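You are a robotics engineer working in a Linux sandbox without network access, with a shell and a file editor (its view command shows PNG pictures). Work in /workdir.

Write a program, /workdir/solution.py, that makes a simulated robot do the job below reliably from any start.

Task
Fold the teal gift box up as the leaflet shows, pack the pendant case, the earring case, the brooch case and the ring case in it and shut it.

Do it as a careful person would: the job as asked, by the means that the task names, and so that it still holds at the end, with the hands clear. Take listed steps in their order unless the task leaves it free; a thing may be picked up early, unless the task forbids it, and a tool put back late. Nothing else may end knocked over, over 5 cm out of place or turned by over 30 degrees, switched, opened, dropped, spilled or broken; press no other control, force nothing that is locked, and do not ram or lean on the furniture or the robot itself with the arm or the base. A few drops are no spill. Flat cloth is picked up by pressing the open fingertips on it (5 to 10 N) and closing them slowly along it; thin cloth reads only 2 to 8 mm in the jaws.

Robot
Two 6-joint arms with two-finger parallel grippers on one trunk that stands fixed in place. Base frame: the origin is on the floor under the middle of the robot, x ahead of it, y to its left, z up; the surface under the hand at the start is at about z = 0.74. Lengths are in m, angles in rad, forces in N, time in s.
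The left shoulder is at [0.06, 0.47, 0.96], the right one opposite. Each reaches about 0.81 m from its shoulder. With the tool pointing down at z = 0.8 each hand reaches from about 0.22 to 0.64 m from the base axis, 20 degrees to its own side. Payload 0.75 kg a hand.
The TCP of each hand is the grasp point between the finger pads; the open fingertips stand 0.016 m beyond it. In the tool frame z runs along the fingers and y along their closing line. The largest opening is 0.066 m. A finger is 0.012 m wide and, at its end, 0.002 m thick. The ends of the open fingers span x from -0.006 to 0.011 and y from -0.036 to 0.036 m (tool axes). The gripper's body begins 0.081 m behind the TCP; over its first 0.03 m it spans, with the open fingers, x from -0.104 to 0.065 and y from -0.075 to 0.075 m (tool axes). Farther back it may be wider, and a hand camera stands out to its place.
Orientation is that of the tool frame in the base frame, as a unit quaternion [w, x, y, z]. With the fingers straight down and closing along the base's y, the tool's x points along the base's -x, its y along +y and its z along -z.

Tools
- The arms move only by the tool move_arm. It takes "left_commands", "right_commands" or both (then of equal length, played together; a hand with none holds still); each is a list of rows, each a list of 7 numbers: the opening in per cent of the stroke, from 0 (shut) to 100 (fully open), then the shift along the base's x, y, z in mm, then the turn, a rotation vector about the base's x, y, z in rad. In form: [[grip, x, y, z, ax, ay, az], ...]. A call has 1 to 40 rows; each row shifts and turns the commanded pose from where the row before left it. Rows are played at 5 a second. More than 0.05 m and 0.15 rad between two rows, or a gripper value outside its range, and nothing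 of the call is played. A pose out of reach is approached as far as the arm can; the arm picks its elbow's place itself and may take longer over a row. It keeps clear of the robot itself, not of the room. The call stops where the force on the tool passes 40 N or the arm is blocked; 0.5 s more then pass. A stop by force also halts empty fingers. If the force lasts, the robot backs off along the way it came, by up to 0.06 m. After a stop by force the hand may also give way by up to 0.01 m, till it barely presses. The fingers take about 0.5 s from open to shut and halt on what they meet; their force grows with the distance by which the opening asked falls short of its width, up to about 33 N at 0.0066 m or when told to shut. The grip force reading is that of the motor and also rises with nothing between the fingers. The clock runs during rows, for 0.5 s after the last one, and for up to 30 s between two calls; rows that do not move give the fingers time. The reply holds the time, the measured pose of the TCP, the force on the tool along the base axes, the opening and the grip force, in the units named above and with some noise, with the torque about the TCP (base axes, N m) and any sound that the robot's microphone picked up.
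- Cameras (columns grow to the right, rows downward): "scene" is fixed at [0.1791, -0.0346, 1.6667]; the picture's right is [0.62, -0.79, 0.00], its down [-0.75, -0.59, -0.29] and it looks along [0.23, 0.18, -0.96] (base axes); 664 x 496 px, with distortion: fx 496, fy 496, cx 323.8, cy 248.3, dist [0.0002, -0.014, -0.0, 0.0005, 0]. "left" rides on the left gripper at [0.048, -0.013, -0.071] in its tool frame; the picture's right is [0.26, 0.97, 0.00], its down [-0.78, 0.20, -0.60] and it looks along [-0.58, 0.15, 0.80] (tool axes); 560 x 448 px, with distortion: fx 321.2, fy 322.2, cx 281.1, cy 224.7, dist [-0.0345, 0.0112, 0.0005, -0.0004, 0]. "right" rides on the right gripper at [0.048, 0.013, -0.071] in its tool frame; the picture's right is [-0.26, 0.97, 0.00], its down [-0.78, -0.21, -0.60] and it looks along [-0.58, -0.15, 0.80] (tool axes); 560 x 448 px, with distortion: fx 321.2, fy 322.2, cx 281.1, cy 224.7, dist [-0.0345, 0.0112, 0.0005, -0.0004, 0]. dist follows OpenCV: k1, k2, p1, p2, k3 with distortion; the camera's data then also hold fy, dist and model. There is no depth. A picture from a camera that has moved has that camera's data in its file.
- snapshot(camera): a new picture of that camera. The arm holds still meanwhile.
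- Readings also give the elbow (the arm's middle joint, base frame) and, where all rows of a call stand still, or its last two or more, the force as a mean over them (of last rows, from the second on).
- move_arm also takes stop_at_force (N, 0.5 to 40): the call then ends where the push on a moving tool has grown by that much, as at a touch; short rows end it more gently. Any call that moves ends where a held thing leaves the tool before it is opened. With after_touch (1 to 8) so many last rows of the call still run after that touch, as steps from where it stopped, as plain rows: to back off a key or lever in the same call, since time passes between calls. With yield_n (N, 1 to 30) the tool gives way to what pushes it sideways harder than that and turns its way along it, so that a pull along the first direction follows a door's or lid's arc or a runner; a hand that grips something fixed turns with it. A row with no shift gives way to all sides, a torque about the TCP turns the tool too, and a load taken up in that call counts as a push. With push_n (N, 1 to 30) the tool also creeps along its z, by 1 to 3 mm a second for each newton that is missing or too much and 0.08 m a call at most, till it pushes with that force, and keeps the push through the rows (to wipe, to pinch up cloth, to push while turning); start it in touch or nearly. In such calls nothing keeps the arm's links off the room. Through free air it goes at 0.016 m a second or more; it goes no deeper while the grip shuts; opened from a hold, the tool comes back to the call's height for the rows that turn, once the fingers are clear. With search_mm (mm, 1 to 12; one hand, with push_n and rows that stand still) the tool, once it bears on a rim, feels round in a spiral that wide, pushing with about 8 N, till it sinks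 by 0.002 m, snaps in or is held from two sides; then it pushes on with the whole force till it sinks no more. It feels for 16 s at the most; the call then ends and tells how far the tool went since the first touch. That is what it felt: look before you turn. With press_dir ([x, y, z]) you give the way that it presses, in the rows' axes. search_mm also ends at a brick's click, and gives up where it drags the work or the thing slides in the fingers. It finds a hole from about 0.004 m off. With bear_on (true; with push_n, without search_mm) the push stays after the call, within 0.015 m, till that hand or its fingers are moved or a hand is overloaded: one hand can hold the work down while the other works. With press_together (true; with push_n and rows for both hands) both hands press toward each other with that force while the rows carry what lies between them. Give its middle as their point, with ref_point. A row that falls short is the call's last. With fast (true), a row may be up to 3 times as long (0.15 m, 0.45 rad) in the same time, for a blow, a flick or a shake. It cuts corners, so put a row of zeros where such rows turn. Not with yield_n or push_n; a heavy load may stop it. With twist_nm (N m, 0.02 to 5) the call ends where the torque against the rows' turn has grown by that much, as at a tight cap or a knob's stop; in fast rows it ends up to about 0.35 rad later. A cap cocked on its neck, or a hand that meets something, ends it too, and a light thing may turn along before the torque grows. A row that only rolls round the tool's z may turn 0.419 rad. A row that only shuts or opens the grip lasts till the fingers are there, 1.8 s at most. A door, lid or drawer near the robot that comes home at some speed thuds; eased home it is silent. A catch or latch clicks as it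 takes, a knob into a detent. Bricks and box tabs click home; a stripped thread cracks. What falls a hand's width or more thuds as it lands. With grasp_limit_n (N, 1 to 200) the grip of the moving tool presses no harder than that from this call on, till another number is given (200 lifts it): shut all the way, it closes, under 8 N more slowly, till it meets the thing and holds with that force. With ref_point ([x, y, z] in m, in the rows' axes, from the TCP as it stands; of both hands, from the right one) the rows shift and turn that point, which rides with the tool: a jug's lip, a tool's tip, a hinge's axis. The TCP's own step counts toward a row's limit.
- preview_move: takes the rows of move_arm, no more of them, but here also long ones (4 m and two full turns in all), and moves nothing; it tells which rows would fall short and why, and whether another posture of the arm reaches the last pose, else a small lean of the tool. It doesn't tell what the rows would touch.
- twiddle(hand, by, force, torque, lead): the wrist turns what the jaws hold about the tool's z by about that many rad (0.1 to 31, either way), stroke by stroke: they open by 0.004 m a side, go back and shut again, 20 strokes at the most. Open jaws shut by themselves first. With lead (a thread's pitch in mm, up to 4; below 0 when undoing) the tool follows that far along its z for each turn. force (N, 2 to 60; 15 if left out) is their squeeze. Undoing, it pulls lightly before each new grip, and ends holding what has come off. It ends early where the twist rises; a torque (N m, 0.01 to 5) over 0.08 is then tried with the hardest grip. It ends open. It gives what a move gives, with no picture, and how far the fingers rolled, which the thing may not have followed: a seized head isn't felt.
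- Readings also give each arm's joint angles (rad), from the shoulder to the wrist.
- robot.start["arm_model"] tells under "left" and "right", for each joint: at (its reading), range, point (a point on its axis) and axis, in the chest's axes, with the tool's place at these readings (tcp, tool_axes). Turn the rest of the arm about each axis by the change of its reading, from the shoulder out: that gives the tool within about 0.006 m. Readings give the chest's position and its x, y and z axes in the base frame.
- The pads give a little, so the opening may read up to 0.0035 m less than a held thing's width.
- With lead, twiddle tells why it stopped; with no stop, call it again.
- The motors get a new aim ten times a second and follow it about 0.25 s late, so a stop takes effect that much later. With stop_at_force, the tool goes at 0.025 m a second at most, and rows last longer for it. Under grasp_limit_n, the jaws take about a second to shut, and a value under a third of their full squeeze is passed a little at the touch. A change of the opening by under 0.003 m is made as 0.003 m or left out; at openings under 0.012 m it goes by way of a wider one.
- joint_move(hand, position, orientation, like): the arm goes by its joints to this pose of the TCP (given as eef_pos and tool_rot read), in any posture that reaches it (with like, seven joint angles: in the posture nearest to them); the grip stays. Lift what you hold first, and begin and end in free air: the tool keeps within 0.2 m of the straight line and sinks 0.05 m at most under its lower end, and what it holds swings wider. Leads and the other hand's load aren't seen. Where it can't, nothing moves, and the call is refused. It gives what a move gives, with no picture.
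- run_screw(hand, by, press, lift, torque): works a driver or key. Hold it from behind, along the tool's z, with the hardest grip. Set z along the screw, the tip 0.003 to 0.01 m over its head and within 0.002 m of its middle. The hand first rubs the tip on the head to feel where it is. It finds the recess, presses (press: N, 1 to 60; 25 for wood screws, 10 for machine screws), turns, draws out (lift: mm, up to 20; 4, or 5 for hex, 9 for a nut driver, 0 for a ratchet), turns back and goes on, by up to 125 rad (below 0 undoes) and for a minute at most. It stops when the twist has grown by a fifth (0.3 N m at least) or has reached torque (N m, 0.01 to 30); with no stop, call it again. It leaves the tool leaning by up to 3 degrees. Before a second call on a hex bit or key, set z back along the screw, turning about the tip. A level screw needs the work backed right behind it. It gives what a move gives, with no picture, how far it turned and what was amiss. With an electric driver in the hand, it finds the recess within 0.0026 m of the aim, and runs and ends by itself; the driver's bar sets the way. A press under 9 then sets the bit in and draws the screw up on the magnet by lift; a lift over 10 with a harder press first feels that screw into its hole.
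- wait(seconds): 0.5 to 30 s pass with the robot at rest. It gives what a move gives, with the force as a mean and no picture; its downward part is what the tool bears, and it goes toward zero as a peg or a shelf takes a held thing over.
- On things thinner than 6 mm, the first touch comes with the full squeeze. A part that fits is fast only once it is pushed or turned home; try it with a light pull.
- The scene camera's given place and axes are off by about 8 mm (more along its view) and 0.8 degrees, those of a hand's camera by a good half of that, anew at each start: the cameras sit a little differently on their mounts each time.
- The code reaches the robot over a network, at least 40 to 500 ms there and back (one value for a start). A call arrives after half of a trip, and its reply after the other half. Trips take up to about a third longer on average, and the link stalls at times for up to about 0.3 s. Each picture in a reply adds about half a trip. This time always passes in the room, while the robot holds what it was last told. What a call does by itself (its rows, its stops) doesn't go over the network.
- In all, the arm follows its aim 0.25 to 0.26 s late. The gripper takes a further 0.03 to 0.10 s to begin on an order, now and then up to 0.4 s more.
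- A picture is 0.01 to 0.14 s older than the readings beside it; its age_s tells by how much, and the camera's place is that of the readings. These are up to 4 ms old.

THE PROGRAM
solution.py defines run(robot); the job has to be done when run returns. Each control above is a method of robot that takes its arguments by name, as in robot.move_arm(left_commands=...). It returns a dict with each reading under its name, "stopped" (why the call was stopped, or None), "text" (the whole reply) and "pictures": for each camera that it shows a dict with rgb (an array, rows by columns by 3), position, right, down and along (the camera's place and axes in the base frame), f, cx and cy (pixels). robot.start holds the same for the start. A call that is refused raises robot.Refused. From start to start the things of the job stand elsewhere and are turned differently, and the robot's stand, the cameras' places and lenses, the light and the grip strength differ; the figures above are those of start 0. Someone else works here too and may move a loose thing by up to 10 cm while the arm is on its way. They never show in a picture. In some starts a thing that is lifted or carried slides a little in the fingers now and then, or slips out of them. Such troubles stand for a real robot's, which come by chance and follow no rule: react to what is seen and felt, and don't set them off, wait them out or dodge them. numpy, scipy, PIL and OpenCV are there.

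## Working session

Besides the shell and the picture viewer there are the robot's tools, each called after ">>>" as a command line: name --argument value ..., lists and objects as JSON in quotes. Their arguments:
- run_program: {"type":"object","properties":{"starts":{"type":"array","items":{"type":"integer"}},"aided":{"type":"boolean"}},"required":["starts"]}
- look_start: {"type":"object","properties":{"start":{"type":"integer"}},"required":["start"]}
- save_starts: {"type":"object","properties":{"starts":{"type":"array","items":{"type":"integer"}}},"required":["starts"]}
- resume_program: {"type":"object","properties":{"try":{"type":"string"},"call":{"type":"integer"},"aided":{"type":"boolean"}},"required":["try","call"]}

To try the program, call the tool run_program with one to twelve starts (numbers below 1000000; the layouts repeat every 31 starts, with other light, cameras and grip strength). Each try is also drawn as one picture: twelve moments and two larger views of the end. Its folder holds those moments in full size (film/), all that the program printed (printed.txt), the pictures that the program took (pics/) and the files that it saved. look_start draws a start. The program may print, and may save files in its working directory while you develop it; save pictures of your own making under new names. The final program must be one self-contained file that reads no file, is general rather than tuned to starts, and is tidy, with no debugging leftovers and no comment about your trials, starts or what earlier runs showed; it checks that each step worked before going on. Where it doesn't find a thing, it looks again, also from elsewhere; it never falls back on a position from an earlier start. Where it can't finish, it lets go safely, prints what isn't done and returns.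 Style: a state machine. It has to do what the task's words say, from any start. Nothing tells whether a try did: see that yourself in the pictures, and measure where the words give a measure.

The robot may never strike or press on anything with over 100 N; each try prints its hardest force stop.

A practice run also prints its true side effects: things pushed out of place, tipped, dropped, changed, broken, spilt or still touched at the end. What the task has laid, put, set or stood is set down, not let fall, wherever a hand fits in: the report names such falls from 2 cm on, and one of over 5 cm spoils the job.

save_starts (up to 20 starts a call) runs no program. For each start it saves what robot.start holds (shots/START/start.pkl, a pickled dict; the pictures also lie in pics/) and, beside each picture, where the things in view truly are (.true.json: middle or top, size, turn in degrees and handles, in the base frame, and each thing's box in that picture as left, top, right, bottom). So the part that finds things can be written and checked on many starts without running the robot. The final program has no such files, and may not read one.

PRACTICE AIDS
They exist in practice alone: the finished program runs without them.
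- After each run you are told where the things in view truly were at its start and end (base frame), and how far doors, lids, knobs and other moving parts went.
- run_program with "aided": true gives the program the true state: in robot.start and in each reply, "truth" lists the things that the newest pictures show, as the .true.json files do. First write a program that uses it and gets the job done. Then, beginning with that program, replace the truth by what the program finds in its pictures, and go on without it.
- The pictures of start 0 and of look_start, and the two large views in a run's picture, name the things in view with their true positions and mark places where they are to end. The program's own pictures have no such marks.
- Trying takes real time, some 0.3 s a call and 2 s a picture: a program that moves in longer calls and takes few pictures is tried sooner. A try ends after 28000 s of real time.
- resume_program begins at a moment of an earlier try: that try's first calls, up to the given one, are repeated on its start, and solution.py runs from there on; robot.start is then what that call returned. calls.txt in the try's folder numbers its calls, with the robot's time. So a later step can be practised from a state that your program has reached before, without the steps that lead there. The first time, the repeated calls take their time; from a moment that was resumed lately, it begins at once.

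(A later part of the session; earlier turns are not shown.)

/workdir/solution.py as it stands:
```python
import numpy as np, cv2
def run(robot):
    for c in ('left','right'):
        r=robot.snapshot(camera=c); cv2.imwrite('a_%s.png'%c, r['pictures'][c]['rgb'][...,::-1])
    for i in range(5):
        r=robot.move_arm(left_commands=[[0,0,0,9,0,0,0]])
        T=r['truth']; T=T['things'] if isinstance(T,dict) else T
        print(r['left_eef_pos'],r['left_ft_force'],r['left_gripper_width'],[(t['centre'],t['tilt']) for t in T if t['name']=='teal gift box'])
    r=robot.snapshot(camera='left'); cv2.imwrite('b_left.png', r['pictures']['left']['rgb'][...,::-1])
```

```bash
cd /workdir && cat src/e_strokes.py src/f_acts.py
```

```text
# ---------------------------------------------------------------- strokes
# A fold frame is a crease's own: x out along the unfolded panel, y toward its inner face, z along the hinge.
# A hand in it leans outward by `lean` and along the hinge by `pitch`; `flip` turns it half round.

LENGTH = {"side": 40.1 * MM, "wing": 32.2 * MM, "flap": 31.5 * MM, "inner": 39.4 * MM, "front": 41.6 * MM,
          "lid": 124.8 * MM}
ROLL = ("front", "top", "inner")
COVER = ("back", "lid", "flap")
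SQUARE = np.pi / 2
FORK = 0.03                                # the opening at which one finger works alone
OUTER, INNER = 1, -1


def length_of(crease):
    return LENGTH[crease.split()[-1]]


def fold_frame(crease, angles):
    panel = PANELS[crease]
    own = frame(np.c_[np.cross(EZ, panel.axis), EZ, panel.axis], panel.pivot)
    return panel_frames(np.eye(4), angles)[panel.parent] @ own


def edge_at(length, angle, u):
    """Where the back of a panel ends, in its fold frame."""
    return length * radial(angle) + CARD / 2 * radial(angle - SQUARE) + u * EZ


def fork(point, opening, finger, lean, pitch, flip):
    """A pose that closes across the hinge, with the outer or the inner fingertip at a point."""
    across = np.array([np.cos(lean), -np.sin(lean), 0])
    along = -np.cos(pitch) * np.array([np.sin(lean), np.cos(lean), 0]) - np.sin(pitch) * EZ
    pose = tool_pose(point, along, flip * across, TIP + flip * finger * opening / 2 * EY)
    return shifted(pose, 5 * MM * abs(pose[1, 0]) * EY)


def behind(hinge, angle, length, overlap, u, opening, finger, lean, pitch, flip):
    """A pose in which one finger touches the back of a panel, reaching this far over its edge."""
    way = max(angle, SQUARE)
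    point = hinge + edge_at(length, angle, u) - overlap * radial(way)
    pose = fork((point[0], max(point[1], 3 * MM), point[2]), opening, finger, lean, pitch, flip)
    spots, out = carry(pose, finger_points(flip * finger, opening)) - hinge, radial(way - SQUARE)
    past_edge = (length - spots @ radial(angle)) / max(out @ radial(angle), 1e-6)
    past_back = (spots @ radial(angle + SQUARE) + CARD / 2) / max(-out @ radial(angle + SQUARE), 1e-6)
    return shifted(pose, np.minimum(past_edge, past_back).max() * out)


def coming_to(keys, aside, height=0.025):
    """The keys, after two more that come down beside the first and then close in on it."""
    first = keys[0]._replace(pose=shifted(keys[0].pose, aside), push=NO_PUSH)
    return [first._replace(pose=shifted(first.pose, -height * first.pose[:3, 2])), first] + keys


def lift_keys(crease, u, pitch, flip, angles, end=50 * DEG):
    """One finger stands on the blank, the other takes a flat panel by its edge; tilting the hand raises the edge."""
    length, base = length_of(crease), fold_frame(crease, angles)
    stand = np.array([-min(0.02, STROKE - length - 5 * MM), CARD / 2, u])

    def key(angle, spare=0.0, height=0.0):
        reach = edge_at(length, angle, u) + 0.5 * MM * radial(angle + SQUARE) - stand
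        width = min(np.linalg.norm(reach) + spare, STROKE)
        pose = fork(stand + height * EY, width, INNER, -np.arctan2(reach[1], reach[0]), pitch, flip)
        return Key(base @ pose, width, angles={**angles, crease: angle})

    return ([key(0, 4.5 * MM, height * MM) for height in (30, 6, 0)] + [key(angle) for angle in np.linspace(0, end, 7)]
            + [key(end, STROKE, height * MM) for height in (4, 30)])


def last_hinge(creases, angles):
    """The hinge of the last of some panels in a row and its angle, in the fold frame of the first."""
    hinge = (inverse(fold_frame(creases[0], angles)) @ fold_frame(creases[-1], angles))[:3, 3] * (1, 1, 0)
    return hinge, sum(angles[name] for name in creases)


def sweep_keys(creases, end, u, lean, pitch, flip, angles):
    """The outer finger gets behind the raised edge of a row of panels and carries the first round to the end angle."""
    length, start, base, keys = length_of(creases[-1]), angles[creases[0]], fold_frame(creases[0], angles), []
    for turned in np.linspace(0, end - start, int((end - start) / (11 * DEG)) + 2):
        load = min(1, turned / (15 * DEG))
        state = {**angles, creases[0]: start + turned, **{name: angles[name] + 7 * DEG * load for name in creases[1:]}}
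        hinge, angle = last_hinge(creases, state)
        overlap = length * np.interp(angle, (35 * DEG, 60 * DEG), (0.5, 0.27))
        pose = behind(hinge, angle, length, overlap, u, FORK, OUTER, lean, pitch, flip)
        keys.append(Key(base @ pose, FORK, base[:3, :3] @ radial(max(angle, 50 * DEG) + SQUARE) * 5 * load, state))
    return coming_to(keys, 8 * MM * base[:3, 0])


def there_and_back(start, peak, rest, count):
    return [*np.linspace(start, peak, count), *np.linspace(peak, rest, count // 2 + 1)[1:]]


def ear_keys(ear, end, pitch, flip, angles):
    """The fingers take an ear by its faces from above, turn it about its hinge, and last draw its side upright."""
    side = PANELS[ear].parent

    def key(angle, lean=min(angles[side], 84 * DEG), over=0.0):
        state = {**angles, ear: angle, side: lean}
        base = fold_frame(ear, state)
        up = np.sign(base[2, 2]) * EZ
        height = carry(inverse(base), PANELS[side].pivot) * EZ + (23 * MM + over) * up
        along = -np.cos(pitch) * up - np.sin(pitch) * radial(angle)
        return Key(base @ tool_pose(0.032 * radial(angle) + height, along, flip * radial(angle + SQUARE)), 0.026,
                   angles=state)

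    return ([key(angles[ear], over=0.035)] + [key(angle) for angle in there_and_back(angles[ear], end, 87 * DEG, 13)]
            + [key(87 * DEG, SQUARE)])


def crimp_keys(u, pitch, flip, angles):
    """The fingers take the inner wall by its faces and bend it on its own crease, sparing that of the wall top."""
    base = fold_frame("front", angles)

    def key(stage, over=0.0):
        state = {**angles, **dict(zip(ROLL, stage))}
        hinge, angle = last_hinge(ROLL, state)
        point = hinge + (0.011 + over) * radial(angle) + u * EZ
        return Key(base @ fork(point, 0.0, OUTER, SQUARE - angle, pitch, flip), 0.026, angles=state)

    start, (peak, rest) = [angles[name] for name in ROLL], np.array([(30, 15, 82), (38, 14, 38)]) * DEG
    return [key(start, 0.045)] + [key(stage) for stage in there_and_back(start, peak, rest, 9)]


def roll_keys(u, lean, pitch, flip, angles):
    """The inner finger stands the front up, folds the inner wall down and draws it and the top in over the ears."""
    base, keys = fold_frame("front", angles), []
    stages = np.array([[angles[name] / DEG for name in ROLL], (88, 22, max(50, angles["inner"] / DEG + 8)),
                       (88, 22, 115), (88, 55, 122)]) * DEG
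    for share in np.r_[np.linspace(0, 0.15, 4), np.linspace(0.2, 1, 13)]:
        state = {**angles, **{name: np.interp(share, (0, 0.2, 0.8, 1), values) for name, values in zip(ROLL, stages.T)}}
        hinge, angle = last_hinge(ROLL, state)
        reach, force, tilt, spare = (np.interp(share, (0, 0.2, 0.35, 0.9), values) for values in (
            np.array([27, 33, 34, 34]) * MM, (1, 6, 8, 8), (lean, lean, lean, 0), np.array([8, 8, 0, 0]) * MM))
        wall = edge_at(0.025, stages[-1, 0], 0)[0]
        width = (wall - (hinge + edge_at(reach, angle, 0))[0]) / np.cos(tilt) + spare if share >= 0.2 else 0.048
        push = force * radial(angle + SQUARE) * (angle < np.pi, 1, 1)
        pose = behind(hinge, angle, LENGTH["inner"], LENGTH["inner"] - reach, u, width, INNER, tilt, pitch, flip)
        keys.append(Key(base @ pose, width, base[:3, :3] @ push, state))
    return coming_to(keys, 12 * MM * base[:3, 0])


def wall_keys(wall, u, pitch, flip, angles):
    """The fingers come down over a standing wall, to take it by its faces and hold it upright."""
    base, middle = fold_frame(wall, angles), np.array([-3.4 * MM * (wall == "front"), length_of(wall), u])
    return [Key(base @ fork(middle + over * EY, 0.0, OUTER, 0.0, pitch, flip), FORK, angles=angles)
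            for over in (0.02, -0.02)]


def choices(make, angles, touched, **options):
    """Of the strokes for all combinations of these options, each given as {value: cost}, those that have room."""
    strokes = (Stroke(partial(make, *(value for value, _ in combination)), angles, sum(cost for _, cost in combination))
               for combination in product(*(option.items() for option in options.values())))
    return [stroke for stroke in strokes if stroke.is_clear(touched)]


def degrees(*values, best=0, cost=0.003):
    return {value * DEG: abs(value - best) * cost for value in values}


def millimetres(*values, best=0, cost=0.001):
    return {value * MM: abs(value - best) * cost for value in values}


FLIPS = {1: 0.0, -1: 0.0}


def back_keys(wing, along, lean, share, flip, angles, end=91 * DEG):
    """The fingers take a standing wing by its faces, and raise the lid and the back wall by it."""
    spot = PANELS[wing].pivot * (1, 0, 1) + along * EY + 14 * MM * np.cross(EZ, PANELS[wing].axis)

    def key(angle, over=0.0):
        state = {**angles, "back": angle}
        face = panel_frames(np.eye(4), state)[wing]
        rot = turn((lean + share * (angle - angles["back"])) * EX) @ turn(8 * DEG * PANELS[wing].axis)
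        return Key(tool_pose(carry(face, spot) + over * rot @ EZ, rot @ -EZ, flip * rot @ EX), 0.026, angles=state)

    return [key(angles["back"], 0.04)] + [key(angle) for angle in there_and_back(angles["back"], end, 34 * DEG, 10)]


def lid_keys(u, lean, pitch, flip, angles, end=66 * DEG):
    """The inner finger gets behind the lid and carries it over, till the outer one stands behind the back wall."""
    base, keys = fold_frame("back", angles), []
    width = (60 * MM * np.sin(end) + 0.5 * MM) / np.cos(lean)
    stages = np.r_[np.linspace((angles["back"], angles["lid"], 0.035), (SQUARE, 5 * DEG, 0.04), 6),
                   np.linspace((SQUARE, 15 * DEG, 0.052), (SQUARE, 35 * DEG, 0.065), 3),
                   np.linspace((SQUARE, 50 * DEG, 0.065), (SQUARE, end, 0.065), 3)]
    for back, lid, overlap in stages:
        lid = max(lid, min(angles["lid"], 50 * DEG))
        state = {**angles, "back": back, "lid": lid}
        pose = behind(*last_hinge(COVER[:2], state), LENGTH["lid"], overlap, u, width, INNER, lean, pitch, flip)
        push = radial(back + lid + SQUARE) * 0.25 / (LENGTH["lid"] - overlap)
        keys.append(Key(base @ pose, width, base[:3, :3] @ push, state))
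    return coming_to(keys, 0.022 * EY)


def lowered(key, lid, force):
    """The last of the lid's keys, tipped about its outer fingertip till the lid is at this angle."""
    tips = carry(key.pose, [TIP + s * key.opening / 2 * EY for s in (1, -1)])
    pivot = tips[tips[:, 1].argmax()]
    return Key(swing(pivot, (lid - key.angles["lid"]) * EX) @ key.pose, key.opening, force, {**key.angles, "lid": lid})


def tuck_keys(stages, u, lean, pitch, flip, angles):
    """The shut fingers, from the front, carry the flap through these angles of back wall, lid and flap."""
    base, keys = fold_frame("back", angles), []
    for stage in stages:
        state = {**angles, **dict(zip(COVER, stage))}
        hinge, angle = last_hinge(COVER, state)
        pose = behind(hinge, angle, LENGTH["flap"], 0.011, u, 0.0, OUTER, -lean, pitch, flip)
        force = np.interp(state["flap"], (angles["flap"], 105 * DEG), (1, 7))
        keys.append(Key(base @ pose, 0.0, base[:3, :3] @ radial(angle + SQUARE) * force, state))
    return keys


def rim_key(u, lean, pitch, flip, angles):
    """The shut fingers stand on the top of the front wall, leaning away from the box."""
    base = fold_frame("back", angles)
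    spot = carry(inverse(base), (0, -63.5 * MM, 45.5 * MM)) + u * EZ
    return Key(base @ fork(spot, 0.0, OUTER, -lean, pitch, flip), 0.0, angles=angles)


def front_keys(u, lean, pitch, flip, angles):
    """All that the hand at the front does while the lid is shut: it holds the rim, then folds the flap."""
    stages = np.array([(90, 67, 50), (90, 71, 108)]) * DEG
    return [rim_key(u, lean, pitch, flip, angles)] + tuck_keys(stages, u, lean, pitch, flip, angles)


def grasp_key(name, axis, pitch, flip):
    """The open fingers round a case, in its frame, closing along one of its axes."""
    across = flip * np.eye(3)[axis]
    along = turn(pitch * across) @ -EZ
    tip = (CASE_FOOT + 8 * MM) * EZ + along * (3.5 * MM - 5 * MM * abs(np.sin(pitch))) / np.cos(pitch)
    return Key(tool_pose(tip, along, across), 2 * CASES[name][axis] + 6 * MM)


def setting_keys(slot, grasp, angles):
    """The fingers bring a case down onto its place in the box."""
    return [Key(shifted(slot @ grasp.pose, height * EZ), grasp.opening, angles=angles) for height in (0.05, 0.025, 0.0)]


# ---------------------------------------------------------------- looking

SIGHT = {"left": unit([-0.72, 0.15, 0.68]), "right": unit([-0.72, -0.15, 0.68])}    # clear of the fingers, tool axes
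LENS = np.array([0.048, 0.0, -0.071])
SURE = 0.05                                # the lead from which a crease's angle counts as seen


def view_poses(rig, side, target, distances, leans=(0, 25, 45)):
    """(pose, joints) from which this hand's camera sees a point, with room all round the hand."""
    chain, found = rig.hands[side].chain, []
    card = carry(rig.belief.box(), card_points(rig.belief.angles()))
    home = np.arctan2(*(chain.shoulder - target)[1::-1])
    for distance, lean, veer, spin in product(distances, leans, (0, -60, 60), range(0, 360, 60)):
        if lean or not veer:
            rot = (turn((home + veer * DEG) * EZ) @ turn(lean * DEG * EY) @ turn(spin * DEG * EZ) @ turn(40 * DEG * EY)
                   @ DOWN)
            pose = frame(rot, target - rot @ (LENS + distance * SIGHT[side]))
            q = chain.joints(pose)
            corners = hand_corners(pose, STROKE)
            if (chain.room(q) > 0.15 and corners[:, 2].min() > TABLE_Z + 0.06 and rig.room.hand_fits(corners - 0.02 * EX)
                    and clearance(pose, STROKE, card, card) > 0.015):
                found.append((pose, q))
    return found


def parking(side):
    sign = 1 if side == "left" else -1
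    return frame(turn(-sign * 0.3 * EZ) @ DOWN, (0.32, sign * 0.42, TABLE_Z + 0.17))


def park(rig, *sides):
    rig.play({side: rig.route(side, parking(side)) for side in sides if gap(rig.aim(side), parking(side))[0] > 0.01})


def make_way(rig, side, *poses):
    """Park the other hand if it is near any of these poses or the way there."""
    other, path = OTHER[side], [rig.aim(side), *poses]
    spots = [between(a, b, share) for a, b in zip(path, path[1:]) for share in (0.33, 0.67, 1)]
    swept = np.concatenate([hand_balls(shifted(spot, z * EZ), STROKE) for spot in spots for z in (0, 0.08)])
    if balls_apart(swept, hand_balls(rig.aim(other), STROKE)) < 0.08:
        park(rig, other)


def views_of(rig, target, sides=SIDES, leans=(0, 25, 45)):
    """Pictures of a point, each from another place: by the hands' cameras, and at last from above."""
    lenses = []
    for side in (*sides, *sides):
        views = [(pose, q) for pose, q in view_poses(rig, side, target, (0.2, 0.26), leans)
                 if all(np.linalg.norm(carry(pose, LENS) - lens) > 0.09 for lens in lenses)]
        if views:
            pose, _ = min(views, key=lambda view: np.linalg.norm((view[1] - rig.hands[side].q) * (2, 2, 2, 1, 1, 0.6)))
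            lenses.append(carry(pose, LENS))
            make_way(rig, side, pose)
            rig.travel(side, pose, STROKE)
            yield rig.picture(side)
    park(rig, *SIDES)
    yield rig.picture("scene")


def take_in(belief, picture, creases=(), searches=((0.025, 15 * DEG), (0.125, 45 * DEG)), sure=SURE):
    """Bring the box's estimate up to date. Returns which of some creases showed, or None if the box did not."""
    before = belief.mean.copy(), belief.cov.copy()
    for reach in (None, *searches):
        if reach:
            belief.search([picture], reach)
        shown = {}
        if creases:
            unfitted = belief.mean.copy(), belief.cov.copy()
            belief.fit_box(picture, borne_by(creases))
            shown = {name: angle for name, (angle, lead) in belief.scan(picture, creases).items() if lead > sure}
            belief.mean, belief.cov = unfitted
        for name, angle in with_top(shown).items():
            belief.guess(name, angle, (6 if name in ROLL[1:] else 3) * DEG)
        if belief.fit_box(picture):
            return list(shown)
        belief.mean, belief.cov = before[0].copy(), before[1].copy()
    return None


def examine(rig, creases, side="left"):
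    """Look at the box until it is found and the first of these creases shows; each further view settles it more."""
    belief = rig.belief
    panel = creases[0] if creases else "floor"
    target = carry(belief.box(), card_points(belief.angles(), [panel]).mean(axis=0))
    for count, picture in enumerate(views_of(rig, target, (side, OTHER[side]), (25, 45)), 1):
        shown = take_in(belief, picture, creases, sure=SURE / count)
        if shown is not None and set(creases[:1]) <= set(shown):
            return
    raise Trouble(f"the {panel} of the box is not to be seen")


def confirm(rig, side):
    """Before touching the box: see from close by that it lies where it was."""
    belief, before = rig.belief, rig.belief.box()
    belief.disturb(1.5 * MM)
    if take_in(belief, rig.picture(side), searches=()) is None and take_in(belief, rig.picture("scene")) is None:
        raise Trouble("the box is not to be seen")
    distance, angle = gap(before, belief.box())
    if distance > 0.015 or angle > 6 * DEG:
        raise Trouble("the box has moved")


def survey(rig, side, count):
    """Pictures of the blank from postures as unlike as can be, which show the arm's own errors."""
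    views = view_poses(rig, side, rig.belief.box()[:3, 3], (0.22, 0.30))
    taken, chosen = [rig.hands[side].q], []
    for _ in range(min(count, len(views))):
        pose, q = max(views, key=lambda view: min(np.linalg.norm((view[1] - q) * (2, 2, 2, 1, 1.5, 0.6)) for q in taken))
        taken.append(q)
        chosen.append((pose, q))
    while chosen:
        pose, _ = chosen.pop(int(np.argmin([abs(q - rig.hands[side].q).max() for _, q in chosen])))
        make_way(rig, side, pose)
        rig.travel(side, pose, STROKE, margin=0.04)
        yield rig.picture(side)


def overlook(rig):
    """With the hands out of the way, see the box and what stands around it from above. Returns the picture."""
    park(rig, *SIDES)
    picture = rig.picture("scene")
    if take_in(rig.belief, picture) is not None:
        rig.room.see(rig.belief, picture)
    return picture


# ---------------------------------------------------------------- touching the box

def on_box(rig, keys):
    box = rig.belief.box()
    return [Key(box @ key.pose, key.opening, box[:3, :3] @ key.push) for key in keys]


def shut_on(keys):
    return [key._replace(opening=0.0) for key in keys]


def pushing(keys, push):
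    return [key._replace(push=push) for key in keys]


def follow(rig, side, keys, speed=0.05, **options):
    """Play keys that are given in the box frame."""
    stopped = rig.move(side, *on_box(rig, keys), speed=speed, **options)
    if stopped:
        raise Trouble(f"the {side} hand was stopped: {stopped}")


def follow_held(rig, side, keys, speed):
    """Play keys while the other hand, which bears on the box, pushes against them."""
    track, holder = rig.track(side, on_box(rig, keys), speed), rig.hands[OTHER[side]]
    stopped = rig.play({side: track,
                        holder.side: [(holder.goal, 0.0, (-0.6, -0.6, 0) * push + holder.push * EZ) for *_, push in track]})
    if stopped:
        raise Trouble(f"the {side} hand was stopped: {stopped}")


def reach_for(rig, side, stroke):
    """Bring a hand to the start of a stroke and look from there. Returns the keys for the box as it is seen."""
    rig.travel(side, rig.belief.box() @ stroke.keys[0].pose, stroke.keys[0].opening)
    confirm(rig, side)
    return stroke.make(rig.belief.angles())


def press(rig, side, hold, force, look=True, aside=np.zeros(3)):
    """Put the shut fingers on the box and bear down on it."""
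    key = hold.keys[0]._replace(pose=shifted(hold.poses[0], aside))

    def over(height):
        return rig.within_reach(side, shifted(rig.belief.box() @ key.pose, height * EZ))

    if look:
        make_way(rig, side, over(0))
        rig.travel(side, over(0.04), STROKE)
        confirm(rig, side)
    rig.travel(side, over(0.04), 0.0)
    rig.move(side, over(0.007))
    if key.pose[2, 3] > 0.04:                  # the top of a wall is narrow
        rig.settle(side)
    rig.holder = side
    follow(rig, side, [key, key._replace(push=-force * EZ)], 0.03)
    rig.bear(side, force)
    rig.belief.disturb(2 * MM)


def unpress(rig, side):
    rig.holder = None
    rig.move(side, rig.aim(side), rig.within_reach(side, shifted(rig.aim(side), 0.05 * EZ)))
    rig.belief.disturb(2 * MM)


def haul(rig, way):
    """Slide the box through these places: by a standing wall if it has one, else under the pressing fingers."""
    belief = rig.belief
    while way:
        angles, boxes = belief.angles(), placed([belief["place"], *way])
        walls = standing_walls(angles)
        grips = [grip for wall in walls
                 for grip in choices(partial(wall_keys, wall), angles, [wall, *ROLL], u=millimetres(0, -30, 30),
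                                     pitch=degrees(0, -25, 25, -45, 45), flip=FLIPS)]
        options = []
        for grip, side in product(grips or holds_on(product([0], (0, -45, 45), [3]), [angles]), SIDES):
            ease, chain = grip.ease(rig, side, boxes), rig.hands[side].chain
            steady = np.r_[True, abs(np.diff(chain.joints(boxes @ grip.poses[-1]), axis=0)).max(axis=1) < 1]
            span = np.cumprod(np.isfinite(ease) & steady).sum()
            options.append((span, ease[:span].min(initial=1), side, grip))
        span, _, side, grip = max(options, key=lambda option: option[:2])
        if span < 2:
            raise Trouble("no hand can slide the box")
        make_way(rig, side, *(boxes[:span] @ grip.poses[-1]))
        if grips:
            keys = reach_for(rig, side, grip)
            follow(rig, side, keys)
            if rig.grip(side, 0.0, grasp_limit_n=15) < 0.5 * MM:
                raise Trouble("the fingers missed the wall")
            rig.move(side, *[shifted(box @ keys[-1].pose, MM * EZ) for box in boxes[1:span]], speed=0.06)
            rig.grip(side, FORK, grasp_limit_n=200)
            rig.back_off(side, 0.04)
        else:
            press(rig, side, grip, 6.0)
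            rig.move(side, *[Key(box @ grip.poses[0], 0.0, -6 * EZ) for box in boxes[1:span]], speed=0.05)
            unpress(rig, side)
        belief.guess("place", way[span - 2], [5 * MM, 5 * MM, 0.05])
        examine(rig, [], side)
        distance, angle = gap(belief.box(), boxes[span - 1])
        way = way[span - 1:] if distance < 0.025 and angle < 12 * DEG else []
```

```bash
cd /workdir && cat src/g_steps.py
```

```text
# ---------------------------------------------------------------- folding

HOLD = 15.0                                # how hard the other hand bears on the blank, in N
PITCHES = degrees(0, -15, 15, -30, 30, cost=0.006)
DWELL = 4.0                                # how long a crease is kept bent for it to take its set, in s
# For each kind of panel: how far it is bent, and the least angle at which it has to rest afterwards.
BENDS = {"side": (149, 79), "ear": (152, 72), "front": (80, 25), "wing": (163, 83), "flap": (112, 42), "back": (91, 18)}


def kind_of(crease):
    return crease.split()[-1]


def set_after(angle):
    """The angle that a crease springs back to after it was bent this far."""
    return 0.6 * angle - 4 * DEG


def holding(strokes, xs, ys, z=3):
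    """The holds on a grid of spots (in mm) that stay clear of the card while these strokes fold it."""
    return holds_on(product(xs, ys, [z]), [key.angles for key in strokes[0].keys]) if strokes else []


def expect(belief, **angles):
    for name, angle in angles.items():
        belief.guess(name, angle, 8 * DEG)


def lifting(crease, angles):
    flat = [name for name in PANELS if angles.get(name, 0.0) < 7 * DEG]
    shift = 35 if kind_of(crease) == "side" else 15
    strokes = choices(partial(lift_keys, crease), angles, flat, u=millimetres(0, -shift, shift),
                      pitch=degrees(0, -15, 15, -30, 30, cost=0.01), flip=FLIPS)
    return Task(f"lift the {crease}", [crease], strokes, [], lift)


def lift(rig, plan):
    side, hand = plan.side, rig.hands[plan.side]
    make_way(rig, side, rig.belief.box() @ plan.stroke.poses[0])
    keys = reach_for(rig, side, plan.stroke)
    follow(rig, side, keys[1:3] + pushing(keys[2:4], -20 * EZ), 0.025)
    rig.bear(side, 21)
    rig.grip(side, 0.0, grasp_limit_n=12)
    follow(rig, side, pushing(shut_on(keys[4:-2]), hand.push), 0.025)
    rig.grip(side, hand.width + 3.5 * MM, grasp_limit_n=200)
    follow(rig, side, keys[-2:], 0.04)
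    rig.belief.disturb(6 * MM)
    expect(rig.belief, **{plan.task.creases[0]: 15 * DEG})


def sweeping(creases, angles):
    crease, kind = creases[0], kind_of(creases[0])
    shift, away = 30 if kind in ("side", "front") else 15, np.sign(PANELS[crease].axis[1])
    strokes = choices(partial(sweep_keys, creases, BENDS[kind][0] * DEG), angles, creases,
                      u=millimetres(0, -shift, shift), lean=degrees(22, 32, best=28), pitch=PITCHES, flip=FLIPS)
    spots = {"side": (away * np.array([50, 30, 10]), (0, -40, 40)), "front": ((0, -25, 25), (10, 40)),
             "wing": (away * np.array([50, 10]), (150, 180, 210)), "flap": ((0, -30, 30), (120, 140))}[kind]
    return Task(f"fold the {crease} up", list(creases[::2]), strokes, [holding(strokes, *spots)], sweep)


def sweep(rig, plan):
    side, crease = plan.side, plan.task.creases[0]
    press(rig, OTHER[side], plan.holds[0], HOLD)
    keys = reach_for(rig, side, plan.stroke)
    rest = set_after(keys[-1].angles[crease])
    follow(rig, side, [keys[1]._replace(pose=shifted(keys[1].pose, 5 * MM * EZ))])
    rig.settle(side)
    follow_held(rig, side, keys[1:], 0.04)
    rig.wait(DWELL)
    follow_held(rig, side, pushing([key for key in keys[:1:-1] if key.angles[crease] > rest - 15 * DEG], NO_PUSH), 0.06)
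    rig.back_off(side, 0.045)
    unpress(rig, OTHER[side])
    expect(rig.belief, **{crease: rest})
    for name in borne_by([crease]):
        rig.belief.loosen(name, 5 * DEG)


def twisting(ear, angles):
    strokes = choices(partial(ear_keys, ear, BENDS["ear"][0] * DEG), angles, [ear, PANELS[ear].parent],
                      pitch=degrees(0, -15, 15), flip=FLIPS)
    holds = holding(strokes, (0, -40, 40), -PANELS[ear].axis[0] * np.array([0, 40, 85]))
    return Task(f"fold the {ear} in", [ear], strokes, [holds], partial(bend, 12.0, HOLD, DWELL))


def crimping(angles):
    strokes = choices(crimp_keys, angles, ROLL, u=millimetres(0, -30, 30), pitch=PITCHES, flip=FLIPS)
    return Task("crease the inner wall", ["inner", "front"], strokes, [holding(strokes, (0, -35, 35), (45, 90))],
                partial(bend, 200.0, HOLD, DWELL))


def raising(angles):
    wings = ["left wing", "right wing"]
    strokes = choices(back_keys, angles, wings, wing=dict.fromkeys(wings, 0.0), along=millimetres(155, 170, best=170),
                      lean=degrees(0, 15), share={0.3: 0.05, 0.5: 0.0}, flip=FLIPS)
    return Task("raise the back wall", ["back", "lid"], strokes, [holding(strokes, (0, -60, 60), [-63], 44)],
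                partial(bend, 8.0, 22.0, 0.5))


def bend(squeeze, force, dwell, rig, plan):
    """Take a panel by its faces, carry it through the stroke and back to where its crease will rest, and let go."""
    side, crease = plan.side, plan.task.creases[0]
    press(rig, OTHER[side], plan.holds[0], force)
    keys = reach_for(rig, side, plan.stroke)
    turning = np.argmax([key.angles[crease] for key in keys]) + 1
    follow(rig, side, keys[:2])
    if rig.grip(side, 0.0, grasp_limit_n=squeeze) > 7 * MM:
        raise Trouble(f"the fingers did not close on the {crease}")
    follow(rig, side, shut_on(keys[2:turning]), 0.06)
    rig.wait(dwell)
    follow(rig, side, shut_on(keys[turning:]), 0.08)
    rig.grip(side, keys[0].opening, grasp_limit_n=200)
    rig.back_off(side, 0.04)
    unpress(rig, OTHER[side])
    expect(rig.belief, **{name: keys[-1].angles[name] for name in plan.task.creases})


def rolling(angles):
    ears = ["left front ear", "right front ear"]
    strokes = choices(roll_keys, angles, [*ROLL, *ears], u=millimetres(0, -15, 15, -30, 30), lean=degrees(32, best=32),
                      pitch=degrees(0, -15, 15, cost=0.008), flip=FLIPS)
    across = list(product((30, 40, 50), (0, -30, 30, 150, 180, 210))), (90, 270)       # the fingertips lie across the wall
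    on_top = holds_on(product((-72, 72), [-61], [46.5]), [strokes[0].keys[-1].angles], *across) if strokes else []
    return Task("fold the inner wall down", ["front", "inner"], strokes, [holding(strokes, (0, -25, 25), [48]), on_top], roll)


def roll(rig, plan):
    """Roll the front over its ears, pinch it and latch it; if it does not latch, let it unroll gently."""
    side, other, belief = plan.side, OTHER[plan.side], rig.belief
    press(rig, other, plan.holds[0], 18.0)
    keys = reach_for(rig, side, plan.stroke)
    follow_held(rig, side, keys[1:], 0.04)
    rig.move(side, Key(rig.aim(side), 0.0))
    if rig.grip(side, 0.0) < 14 * MM and latch(rig, side, plan.holds[1]):
        rig.grip(side, FORK, grasp_limit_n=200)
        rig.back_off(side, 0.05)
        expect(belief, front=89 * DEG, top=81 * DEG, inner=99 * DEG)
        for name in ("left side", "right side", "left front ear", "right front ear"):
            belief.guess(name, 88.5 * DEG, 2 * DEG)
    else:
        if not rig.holder:
            press(rig, other, plan.holds[0], 18.0, look=False)
        follow(rig, side, pushing(keys[::-1], NO_PUSH), 0.06, grasp_limit_n=200)
        expect(belief, front=52 * DEG, top=25 * DEG, inner=68 * DEG)
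    unpress(rig, other)
    belief.disturb(5 * MM)


def latch(rig, side, hold):
    """The other hand presses on the wall top while this one eases its pinch. Returns whether the tabs clicked home."""
    other, rig.sounds = OTHER[side], ""
    expect(rig.belief, front=SQUARE, top=58 * DEG, inner=122 * DEG)
    unpress(rig, other)
    for inward in (0, 3 * MM, -3 * MM):
        press(rig, other, hold, 28.0, look=False, aside=inward * EY)
        for squeeze in (8, 4, 1):
            rig.grip(side, 0.0, grasp_limit_n=squeeze)
            rig.wait(1.0)
            if rig.sounds.count("click") >= 2:
                return True
        rig.grip(side, 0.0, grasp_limit_n=200)
        unpress(rig, other)
    return False


def step_for(crease, angles):
    """What has to be done next to a crease, as a maker of that task; None if it is folded."""
    kind, angle = kind_of(crease), angles[crease]
    if kind == "side" and any(angles[ear] > 30 * DEG for ear in borne_by([crease])[1:]):
        return None
    if angle < BENDS[kind][1] * DEG:
        if kind == "ear":
            return partial(twisting, crease, angles)
        if kind == "back":
            return partial(raising, angles)
        creases = ROLL if kind == "front" else (crease,)
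        if sum(angles[name] for name in creases) < 6 * DEG:
            return partial(lifting, creases[-1], angles)
        return partial(sweeping, creases, angles)
    if kind == "front" and not is_latched(angles):
        return partial(crimping if angles["inner"] < 22 * DEG else rolling, angles)
    return None


FOLDS = [("left side", "right side"), ("left front ear", "right front ear", "left back ear", "right back ear"),
         ("front",), ("left wing", "right wing", "flap"), ("back",)]


def folding_steps(angles):
    """The steps that are open in the first stage of the folding that is not done."""
    for stage in FOLDS:
        steps = [step for step in (step_for(crease, angles) for crease in stage) if step]
        if steps:
            return steps
    return []


# ---------------------------------------------------------------- packing

def spot_cases(rig, picture, names, reach=0.14, least=0.8):
    """Look for cases near where they were last seen, and note where they are. Returns the names of those found."""
    belief, room, found = rig.belief, rig.room, []
    for name in names:
        last = place_of(belief.box() @ belief.packed[name]) if name in belief.packed else room.cases.get(name)
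        place, score = find_case(belief, picture, name, *(((0.4, -0.05), 0.36) if last is None else (last, reach)))
        if score > (0.88 if last is None else least):
            period = SQUARE if CASES[name][0] == CASES[name][1] else np.pi
            place[2] -= 0 if last is None else period * np.round((place[2] - last[2]) / period)
            in_box = inverse(belief.box()) @ placed(place)
            belief.packed.pop(name, None)
            if lies_inside(name, in_box):
                belief.packed[name] = in_box
            else:
                room.cases[name] = place
            found.append(name)
    room.measure()
    return found


def locate(rig, name):
    """Find a case, and note where the other loose ones lie."""
    loose = [other for other in CASES if other not in rig.belief.packed or other == name]
    if name in spot_cases(rig, overlook(rig), loose):
        return
    for near in (rig.room.cases.get(name, (0.42, -0.14)), rig.belief["place"]):
        for picture in views_of(rig, np.r_[near[:2], TABLE_Z], ("right", "left"), (0, 25)):
            rig.belief.packed.pop(name, None)
            rig.room.cases[name] = np.r_[near[:2], 0.0]
            if name in spot_cases(rig, picture, [name], 0.2):
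                return
    raise Trouble(f"the {name} is not to be seen")


def packing(rig, name):
    belief, angles, case = rig.belief, rig.belief.angles(), placed(rig.room.cases[name])
    packed = [case_points(other, at) for other, at in belief.packed.items()]
    in_box = np.concatenate([card_points(angles, CREASES), *packed])
    around = np.concatenate([carry(belief.box(), in_box)] + [
        case_points(other, placed(at)) for other, at in rig.room.cases.items() if other not in (name, *belief.packed)])
    turns = np.arange(4) * SQUARE if CASES[name][0] == CASES[name][1] else (0, np.pi)
    slots = [frame(turn(yaw * EZ), (x * (CASES[name][0] + 7 * MM), y, 0))
             for x, y, yaw in product((-1, 1), (-22 * MM, 25 * MM), turns)]
    slots = [slot for slot in slots if all(cdist(case_points(name, slot), points).min() > 4 * MM for points in packed)]
    strokes = []
    for axis, (pitch, cost), flip in product((0, 1), degrees(0, -15, 15, -28, 28, -40, 40).items(), FLIPS):
        grasp = grasp_key(name, axis, pitch, flip)
        pose, opening = case @ grasp.pose, min(grasp.opening + 6 * MM, STROKE)
        if rig.room.hand_fits(hand_corners(pose, 0)[:8 * len(PALM)]) and clearance(pose, opening, around, around) > 0:
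            sides = [side for side in SIDES if rig.hands[side].chain.room(rig.solve(side, pose)) > 0.1]
            strokes += [Stroke(partial(setting_keys, slot, grasp), angles, cost, sides) for slot in slots if sides
                        and clearance(slot @ grasp.pose, grasp.opening, in_box, in_box) > -0.5 * MM]
    return Task(f"pack the {name}", [], strokes, [], partial(pack, name))


def pack(name, rig, plan):
    side, belief, (slot, grasp) = plan.side, rig.belief, plan.stroke.make.args
    before, wide = rig.room.cases[name], min(grasp.opening + 8 * MM, STROKE)

    def over_case(height):
        return rig.within_reach(side, shifted(placed(rig.room.cases[name]) @ grasp.pose, height * EZ))

    park(rig, OTHER[side])
    rig.travel(side, over_case(0.06), STROKE)
    if not spot_cases(rig, rig.picture(side), [name], 0.02, 0.55) or abs(rig.room.cases[name][2] - before[2]) > 0.3:
        raise Trouble(f"the {name} has moved")
    rig.move(side, Key(over_case(0.022), wide))
    rig.settle(side)
    rig.move(side, over_case(0), speed=0.04)
    if abs(rig.grip(side, 0.0) - grasp.opening + 7.5 * MM) > 4.5 * MM:
        raise Trouble(f"the fingers missed the {name}")
    try:
        keys = shut_on(plan.stroke.keys)
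        rig.travel(side, rig.within_reach(side, belief.box() @ keys[0].pose), margin=0.018)
        confirm(rig, side)
        follow(rig, side, keys[:1])
        rig.settle(side)
        follow(rig, side, keys[1:] + [keys[-1]._replace(push=-3 * EZ)], 0.04)
    except Trouble:
        if rig.hands[side].width > grasp.opening / 2:
            rig.travel(side, over_case(0), margin=0.018)
        raise
    rig.move(side, Key(rig.aim(side), 0.0))
    rig.grip(side, grasp.opening)
    follow(rig, side, plan.stroke.keys[::-1])
    belief.packed[name] = slot
    check_packed(rig, side)


def check_packed(rig, side):
    """See each case that should be in the box; one that does not show there counts as loose again."""
    unseen = set(rig.belief.packed)
    for picture in views_of(rig, rig.belief.box()[:3, 3], (side, OTHER[side]), (0, 25)):
        if take_in(rig.belief, picture) is not None:
            unseen -= set(spot_cases(rig, picture, sorted(unseen), 0.03, 0.55))
        if not unseen:
            return
    for name in unseen:
        del rig.belief.packed[name]


# ---------------------------------------------------------------- shutting

def shutting(angles):
    strokes = choices(lid_keys, angles, COVER, u=millimetres(0), lean=degrees(28, best=28), pitch=PITCHES, flip=FLIPS)
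    fronts = choices(front_keys, angles, PANELS, u=millimetres(0), lean=degrees(38, 46, best=40), pitch=PITCHES,
                     flip=FLIPS)
    return Task("shut the lid", ["lid", "back", "flap"], strokes, [fronts], shut)


def shut(rig, plan):
    """One hand brings the lid over; the other holds the box meanwhile, then folds the flap in behind the front wall."""
    belief, side, front, hold = rig.belief, plan.side, OTHER[plan.side], plan.holds[0]
    press(rig, front, hold, 22.0)
    keys = plan.stroke.make(belief.angles())
    rig.travel(side, belief.box() @ keys[0].pose, keys[0].opening)
    follow(rig, side, keys[1:-2])
    follow(rig, front, [Key(shifted(hold.poses[0], np.array(way) * MM), 0.0) for way in (0, (0, -8, 8), (0, -40, 35))])
    follow(rig, side, keys[-2:], 0.04)
    box, last = belief.box(), keys[-1]
    for name, angle, spread in (("back", SQUARE, 1), ("lid", last.angles["lid"], 4), ("flap", belief.angle("flap"), 4),
                                ("left back ear", SQUARE, 1), ("right back ear", SQUARE, 1)):
        belief.guess(name, angle, spread * DEG)
    belief.disturb(4 * MM)
    take_in(belief, rig.picture(front), searches=[(0.0, 0.0)])
    angles = belief.angles()
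    back, lid, flap = (angles[name] for name in COVER)

    def on_flap(lid_angle, flap_angle):
        return tuck_keys([(back, lid_angle, flap_angle)], *hold.make.args, angles)[0]

    def on_lid(angle, down, forward):
        key = lowered(last, angle + last.angles["lid"] - lid, np.array([0, -forward, -down]))
        return Key(box @ key.pose, key.opening, box[:3, :3] @ key.push)

    def together(key, angle, down):
        rig.move_both({front: on_box(rig, [key]), side: [on_lid(angle, down, key.push[1])]}, 0.025)

    key, out = on_flap(lid, flap), panel_frames(np.eye(4), angles)["flap"][:3, :3] @ -EZ
    follow(rig, front, [Key(shifted(key.pose, way), 0.0) for way in (0.012 * out - 0.02 * EY, 0.006 * out)], 0.06)
    rig.settle(front)
    for i, stage in enumerate(np.linspace((lid, flap), (lid + 3 * DEG, 118 * DEG), 6)):
        key = on_flap(*stage)
        together(key, *((lid, 4) if i < 2 else (lid - 1.5 * DEG, 0)))
    drop = carry(key.pose, TIP)[2] - 48 * MM
    key = key._replace(pose=shifted(key.pose, (0, -0.15 * drop, -drop)), push=key.push - 1.5 * EZ)
    together(key, lid + 0.4 * DEG * drop / MM - 2 * DEG, 0)
    together(key, 80 * DEG, 6)
    together(Key(shifted(key.pose, (0, -0.014, 0.003)), 0.0), 81 * DEG, 8)
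    follow(rig, front, [Key(shifted(key.pose, (0, -0.05, 0.035)), 0.0)])
    rig.move(side, on_lid(88 * DEG, 12, 3), on_lid(93 * DEG, 15, 3), speed=0.02)
    rig.move(side, rig.aim(side), shifted(rig.aim(side), box[:3, :3] @ (0, 0.003, 0.008)), speed=0.02)
    rig.back_off(side, 0.05)
    belief.disturb(4 * MM)
    expect(belief, back=88 * DEG, lid=93 * DEG, flap=87 * DEG)


def is_shut(angles):
    return angles["back"] > 80 * DEG and angles["back"] + angles["lid"] > 175 * DEG
```

```bash
cd /workdir && cat src/h_job.py dev.py x0.py mk.sh; cat LG
```

```text
# ---------------------------------------------------------------- the job

class Job:
    """The state machine. Each state is a method that returns the next one."""

    TRIES, SETBACKS = 5, 14                    # how often one step is tried, and how many troubles are borne in all

    def __init__(self, robot):
        self.rig = Rig(robot)
        self.plan, self.hauls, self.tries, self.troubles = None, 0, Counter(), []
        self.calibrated = False

    def run(self):
        state = self.find
        while state:
            try:
                state = state()
            except (Trouble, self.rig.robot.Refused) as trouble:
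                self.troubles.append(str(trouble))
                if state == self.give_up:
                    break
                state = self.recover if len(self.troubles) < self.SETBACKS else self.give_up
        self.report()

    def find(self):
        """Find the flat blank, and learn from looking at it how the arms and the cameras truly stand."""
        rig, belief = self.rig, self.rig.belief
        pictures = [rig.picture(camera, None if self.troubles else rig.robot.start) for camera in (*SIDES, "scene")]
        for picture in pictures[:2]:
            belief.fit_tips(picture)
            rig.anchor(picture.camera)
        belief.guess("place", find_blank(belief, pictures), [0.02, 0.02, 0.06])
        if not any([belief.fit_box(picture) for picture in pictures]):
            raise Trouble("the blank is not to be seen")
        rig.room.see(belief, pictures[2])
        spot_cases(rig, pictures[2], CASES)
        pictures = [picture for side in SIDES[::-1] for picture in survey(rig, side, 5)
                    if take_in(belief, picture) is not None]
        if len(pictures) < 6:
            raise Trouble("the blank does not show well enough")
        for picture in pictures:
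            rig.room.see(belief, picture)
        spot_cases(rig, overlook(rig), CASES)
        self.calibrated = True
        return self.choose

    def open_steps(self):
        """The makers of the tasks that may come next."""
        rig, angles = self.rig, self.rig.belief.angles()
        steps = folding_steps(angles)
        loose = [name for name in CASES if name not in rig.belief.packed]
        if steps or is_shut(angles):
            return steps
        if loose:
            locate(rig, loose[0])
            return self.open_steps() if loose[0] in rig.belief.packed else [partial(packing, rig, loose[0])]
        return [partial(shutting, angles)]

    def choose(self):
        """Pick the next step and the way to do it; slide the box first if the arms cannot do it where it lies."""
        steps = self.open_steps()
        if not steps:
            return self.finish
        content = 0.05 if self.hauls == 0 else -1.0
        self.plan, way = plan_any(self.rig, steps, content)
        if way:
            overlook(self.rig)
            self.plan, way = plan_any(self.rig, steps, content)
        if not way:
            return self.perform
        self.hauls += 1
        if self.hauls > self.TRIES:
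            raise Trouble("the box cannot be brought into reach")
        haul(self.rig, way)
        return self.choose

    def perform(self):
        task, self.hauls = self.plan.task, 0
        self.tries[task.name] += 1
        if self.tries[task.name] > self.TRIES:
            self.troubles.append(f"it did not work to {task.name}")
            return self.give_up
        task.perform(self.rig, self.plan)
        return self.check

    def check(self):
        """See what the step has done to the creases; the next choice goes by that."""
        if self.plan.task.creases:
            self.rig.belief.disturb(2 * MM, 3 * DEG)
            examine(self.rig, self.plan.task.creases, self.plan.side)
        return self.choose

    def let_go(self):
        """Open the fingers and draw them off, the box being held down meanwhile if it was."""
        rig, holder = self.rig, self.rig.holder
        for side in SIDES:
            rig.anchor(side)
        if holder:
            rig.move(holder, Key(rig.aim(holder), 0.0, -HOLD * EZ))
        for side, hand in rig.hands.items():
            if side != holder and gap(rig.aim(side), parking(side))[0] > 0.02:
                rig.grip(side, min(hand.width + 0.026, STROKE), grasp_limit_n=200)
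                rig.back_off(side, 0.06)
        if holder:
            unpress(rig, holder)
        park(rig, *SIDES)

    def recover(self):
        """Get the hands clear and see afresh how things stand."""
        self.let_go()
        if not self.calibrated:
            return self.find
        self.rig.belief.disturb(8 * MM, 7 * DEG)
        overlook(self.rig)
        examine(self.rig, self.plan.task.creases if self.plan else [])
        return self.choose

    def finish(self):
        park(self.rig, *SIDES)

    def give_up(self):
        self.let_go()

    def report(self):
        angles = self.rig.belief.angles()
        undone = ["folding the box"] * bool(folding_steps(angles))
        undone += [f"packing the {name}" for name in CASES if name not in self.rig.belief.packed]
        undone += ["shutting the lid"] * (not is_shut(angles))
        print(f"Not done: {', '.join(undone)} ({self.troubles[-1]})." if undone else "The box is folded, packed and shut.")


def run(robot):
    Job(robot).run()


# ======================================================= dev harness
import pickle, os, time, traceback
np.set_printoptions(precision=1, suppress=True, linewidth=220)
RESUME = None; STOP = None; SPLIT = (); PICS = True
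def say(*a):
    open('log.txt', 'a').write(' '.join(str(x) for x in a) + '\n')
SHORT = {'left side': 'Ls', 'right side': 'Rs', 'left front ear': 'LF', 'right front ear': 'RF', 'left back ear': 'LB', 'right back ear': 'RB',
         'front': 'fr', 'top': 'top', 'inner': 'in', 'back': 'bk', 'lid': 'lid', 'left wing': 'Lw', 'right wing': 'Rw', 'flap': 'flap'}
THEIRS = {'front': 'front wall', 'top': 'wall top', 'inner': 'inner wall', 'back': 'back wall', 'flap': 'lid flap', 'left wing': 'left lid wing', 'right wing': 'right lid wing'}
class Recorder:
    def __init__(s, robot):
        s.r = robot; s.start = robot.start; s.Refused = robot.Refused; s.n = 0; s.calls = []; s.truth = {}; s.fresh = set(); s.note(robot.start); s.last = robot.start
    def note(s, r):
        if r.get('truth'):
            t = r['truth']; t = t['things'] if isinstance(t, dict) else t
            s.fresh = {x['name'] for x in t}
            for x in t: s.truth[x['name']] = x
    def __getattr__(s, name):
        f = getattr(s.r, name)
        def call(**kw):
            s.n += 1
            r = f(**kw); s.note(r)
            if 'clock' in r: s.last = r
            ex = [l for l in r['text'].split('\n') if not l.startswith(('stops so far', 'clock', 'left_', 'right_', 'chest', 'left joints', 'right joints'))]
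            if name != 'snapshot' and (r.get('stopped') or ex): say('   !', s.n, name, r.get('stopped') or '', ex)
            s.calls.append((s.n, name, kw, {k: v for k, v in r.items() if k not in ('pictures', 'text')}))
            return r
        return call
JOB = []
def tang(k):
    R = JOB[0].rig.robot; n = 'teal gift box ' + THEIRS.get(k, k); t = R.truth.get(n)
    return '%.0f%s' % (t['now'], '' if n in R.fresh else '?') if t else '-'
def focus():
    P = JOB[0].plan
    if not P or not P.task.creases: return []
    c = P.task.creases
    return ['front', 'top', 'inner', 'left side', 'right side', 'left front ear', 'right front ear'] if 'inner' in c else ['back', 'lid', 'flap', 'left wing', 'right wing'] if 'lid' in c else c
def tstate():
    R = JOB[0].rig.robot; b = R.truth.get('teal gift box')
    return ('T %.0f %.0f %.0f y%.0f t%s ' % (*np.array(b['centre']) * 1000, b['yaw'], b['tilt']) if b else '') + ' '.join('%s %s' % (SHORT[k], tang(k)) for k in focus()) if b else ''
def st(rig, side, tag=''):
    h = rig.hands[side]; inv = inverse(rig.belief.box())
    p = carry(inv @ rig.pose(side), TIP) * 1000; a = carry(inv @ rig.aim(side), TIP) * 1000
    say('%3d   %s %s' % (rig.robot.n, tag, side[0]), p.round().astype(int), 'miss', p - a, 'F', (inv[:3, :3] @ h.force).round().astype(int), 'w %.1f' % (h.width * 1000), '|', tstate())
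def overlay(B, p, name):
    im = np.ascontiguousarray(p.rgb[..., ::-1].clip(0, 255).astype(np.uint8))
    px, ac, _ = B.box_edges(p, B.hidden(p, B.camera(p), 7))
    if len(px):
        off, ok = p.falling_edges(p.teal, px, ac, np.full(len(px), 2.5), 4)
        for u, o, k in zip(px, off, ok): cv2.circle(im, tuple(np.round(u * 16).astype(int)), 14, (0, 255, 255) if k and abs(o) < 1.3 else (0, 0, 255), -1, shift=4)
    cv2.imwrite(name + '.jpg', im)
SCANS = []
_scan = Belief.scan
def scan(self, p, c):
    r = _scan(self, p, c); SCANS.append(' '.join('%s %.0f(%.0f)' % (SHORT[k], a / DEG, 100 * l) for k, (a, l) in r.items())); return r
Belief.scan = scan
_take_in = take_in
def take_in(B, p, creases=(), **k):
    SCANS.clear(); r = _take_in(B, p, creases, **k); R = JOB[0].rig.robot
    if PICS: overlay(B, p, 'o%03d' % R.n)
    off = [(SHORT[k], round(B.angle(k) / DEG), tang(k)) for k in SHORT if tang(k) != '-' and tang(k)[-1] != '?' and abs(float(tang(k)) - B.angle(k) / DEG) > 6]
    say('%3d  look' % R.n, p.camera[0], 'ok' if r is not None else 'FAIL', '%d/%d %.2f' % B.quality, 'B %.0f %.0f y%.1f' % tuple(B['place'] * (1000, 1000, 1 / DEG)), ' '.join('%s %.0f' % (SHORT[k], B.angle(k) / DEG) for k in creases), SCANS or '', '|', tstate(), 'OFF %s' % off if off else ''); return r
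_find_case = find_case
def find_case(B, p, name, near, reach):
    pl, sc = _find_case(B, p, name, near, reach); R = JOB[0].rig.robot; t = R.truth.get(name)
    say('%3d  case' % R.n, p.camera[0], name[:4], '%.2f' % sc, None if pl is None else pl * (1000, 1000, 1 / DEG), t and (t['centre'], t['yaw'], t['tilt'])); return pl, sc
def splitting(f, tag):
    def g(rig, side, keys, *a, **k):
        keys = list(keys); P = JOB[0].plan; n = 2 if P and any(s in P.task.name for s in SPLIT) else 999
        for i in range(0, len(keys), n):
            try: f(rig, side, keys[i:i + n], *a, **k)
            finally:
                A = keys[i:i + n][-1].angles
                st(rig, side, tag + (' ' + str([round(A[c] / DEG) for c in (ROLL if 'inner' in P.task.creases else P.task.creases)]) if A and P else ''))
    return g
follow = splitting(follow, 'f'); follow_held = splitting(follow_held, 'h')
_grip = Rig.grip
def grip(rig, side, *a, **k):
    r = _grip(rig, side, *a, **k); st(rig, side, 'grip %s' % k.get('grasp_limit_n', '')); return r
Rig.grip = grip
_both = Rig.move_both
def move_both(rig, w, speed):
    r = _both(rig, w, speed); st(rig, list(w)[0], 'both'); return r
Rig.move_both = move_both
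_plan_any = plan_any
def plan_any(rig, makers, content):
    t = time.process_time(); P, way = _plan_any(rig, makers, content)
    num = lambda m: [round(float(a), 3) for a in m.args if isinstance(a, (int, float))]
    say('%3d PLAN %.0fs' % (rig.robot.n, time.process_time() - t), P.task.name, P.side, '%.2f' % P.score, num(P.stroke.make), [(np.round(h.poses[0][:3, 3] * 1000).astype(int).tolist(), num(h.make)) for h in P.holds], len(way) or '', way[-1] * (1000, 1000, 1 / DEG) if way else ''); return P, way
def checkpoint(job):
    rig = job.rig; B = rig.belief
    pickle.dump(dict(n=rig.robot.n, mean=B.mean, cov=B.cov, packed=B.packed, hands={s: {k: v for k, v in vars(h).items() if k != 'chain'} for s, h in rig.hands.items()}, truth=rig.robot.truth, bare=np.packbits(rig.room.bare), cases=rig.room.cases, hauls=job.hauls), open('ck_%d.pkl' % rig.robot.n, 'wb'))
def restore(job, path):
    rig = job.rig; c = pickle.load(open(path, 'rb')); rig.robot.n = c['n']; B = rig.belief; B.mean, B.cov, B.packed = c['mean'], c['cov'], c['packed']
    for s, h in rig.hands.items(): vars(h).update(c['hands'][s])
    rig.robot.truth = {**c['truth'], **rig.robot.truth}; rig.room.bare = np.unpackbits(c['bare'])[:len(rig.room.bare)] > 0; rig.room.cases = c['cases']; rig.room.measure(); job.hauls = c['hauls']; job.calibrated = True
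class Halt(Exception): pass
class DevJob(Job):
    def find(self):
        if RESUME and not self.calibrated: restore(self, RESUME); return self.choose
        return Job.find(self)
    def choose(self):
        checkpoint(self); say('%3d == choose t=%.0f' % (self.rig.robot.n, self.rig.robot.last.get('clock', 0))); return Job.choose(self)
    def perform(self):
        if STOP and STOP(self): raise Halt(self.plan.task.name)
        return Job.perform(self)
    def recover(self):
        say('%3d TROUBLE' % self.rig.robot.n, self.troubles[-1]); return Job.recover(self)
    def give_up(self):
        say('%3d GIVE UP' % self.rig.robot.n, self.troubles[-1]); return Job.give_up(self)
def run(robot):
    job = DevJob(Recorder(robot)); JOB[:] = [job]
    try: job.run()
    except Halt as e: say('halt before', e)
    except Exception: say(traceback.format_exc()); print(traceback.format_exc()[-600:])
    say('END', job.rig.robot.n, dict((k, v) for k, v in job.tries.items() if v > 1), job.troubles, ' '.join('%s %s' % (v, tang(k)) for k, v in SHORT.items()))
    pickle.dump(job.rig.robot.calls, open('calls.pkl', 'wb'))
SPLIT=('shut',)
RESUME='/workdir/runs/060_start14/ck_251.pkl'
Job.SETBACKS=3; Job.TRIES=2
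#!/bin/bash
cd /workdir; cat src/[a-z]_*.py dev.py "$@" > solution.py; python3 -m py_compile solution.py
#!/bin/bash
# LG [run-glob] [from] [to]: condensed log
d=$(ls -d /workdir/runs/${1:-*} | tail -1)
awk -v a=${2:-0} -v b=${3:-9999} '($1+0>=a && $1+0<=b) || $1=="END" || $1 !~ /^[0-9!]/' $d/log.txt | grep -vE "== choose| case " | grep -vE "^ *[0-9]+   ([fh] |grip|both)" | grep -vE "look . ok [0-9/]+ [0-9.]+ B [-0-9]+ [-0-9]+ y[-0-9.]+   \|[^O]*$" | cut -c1-200
```

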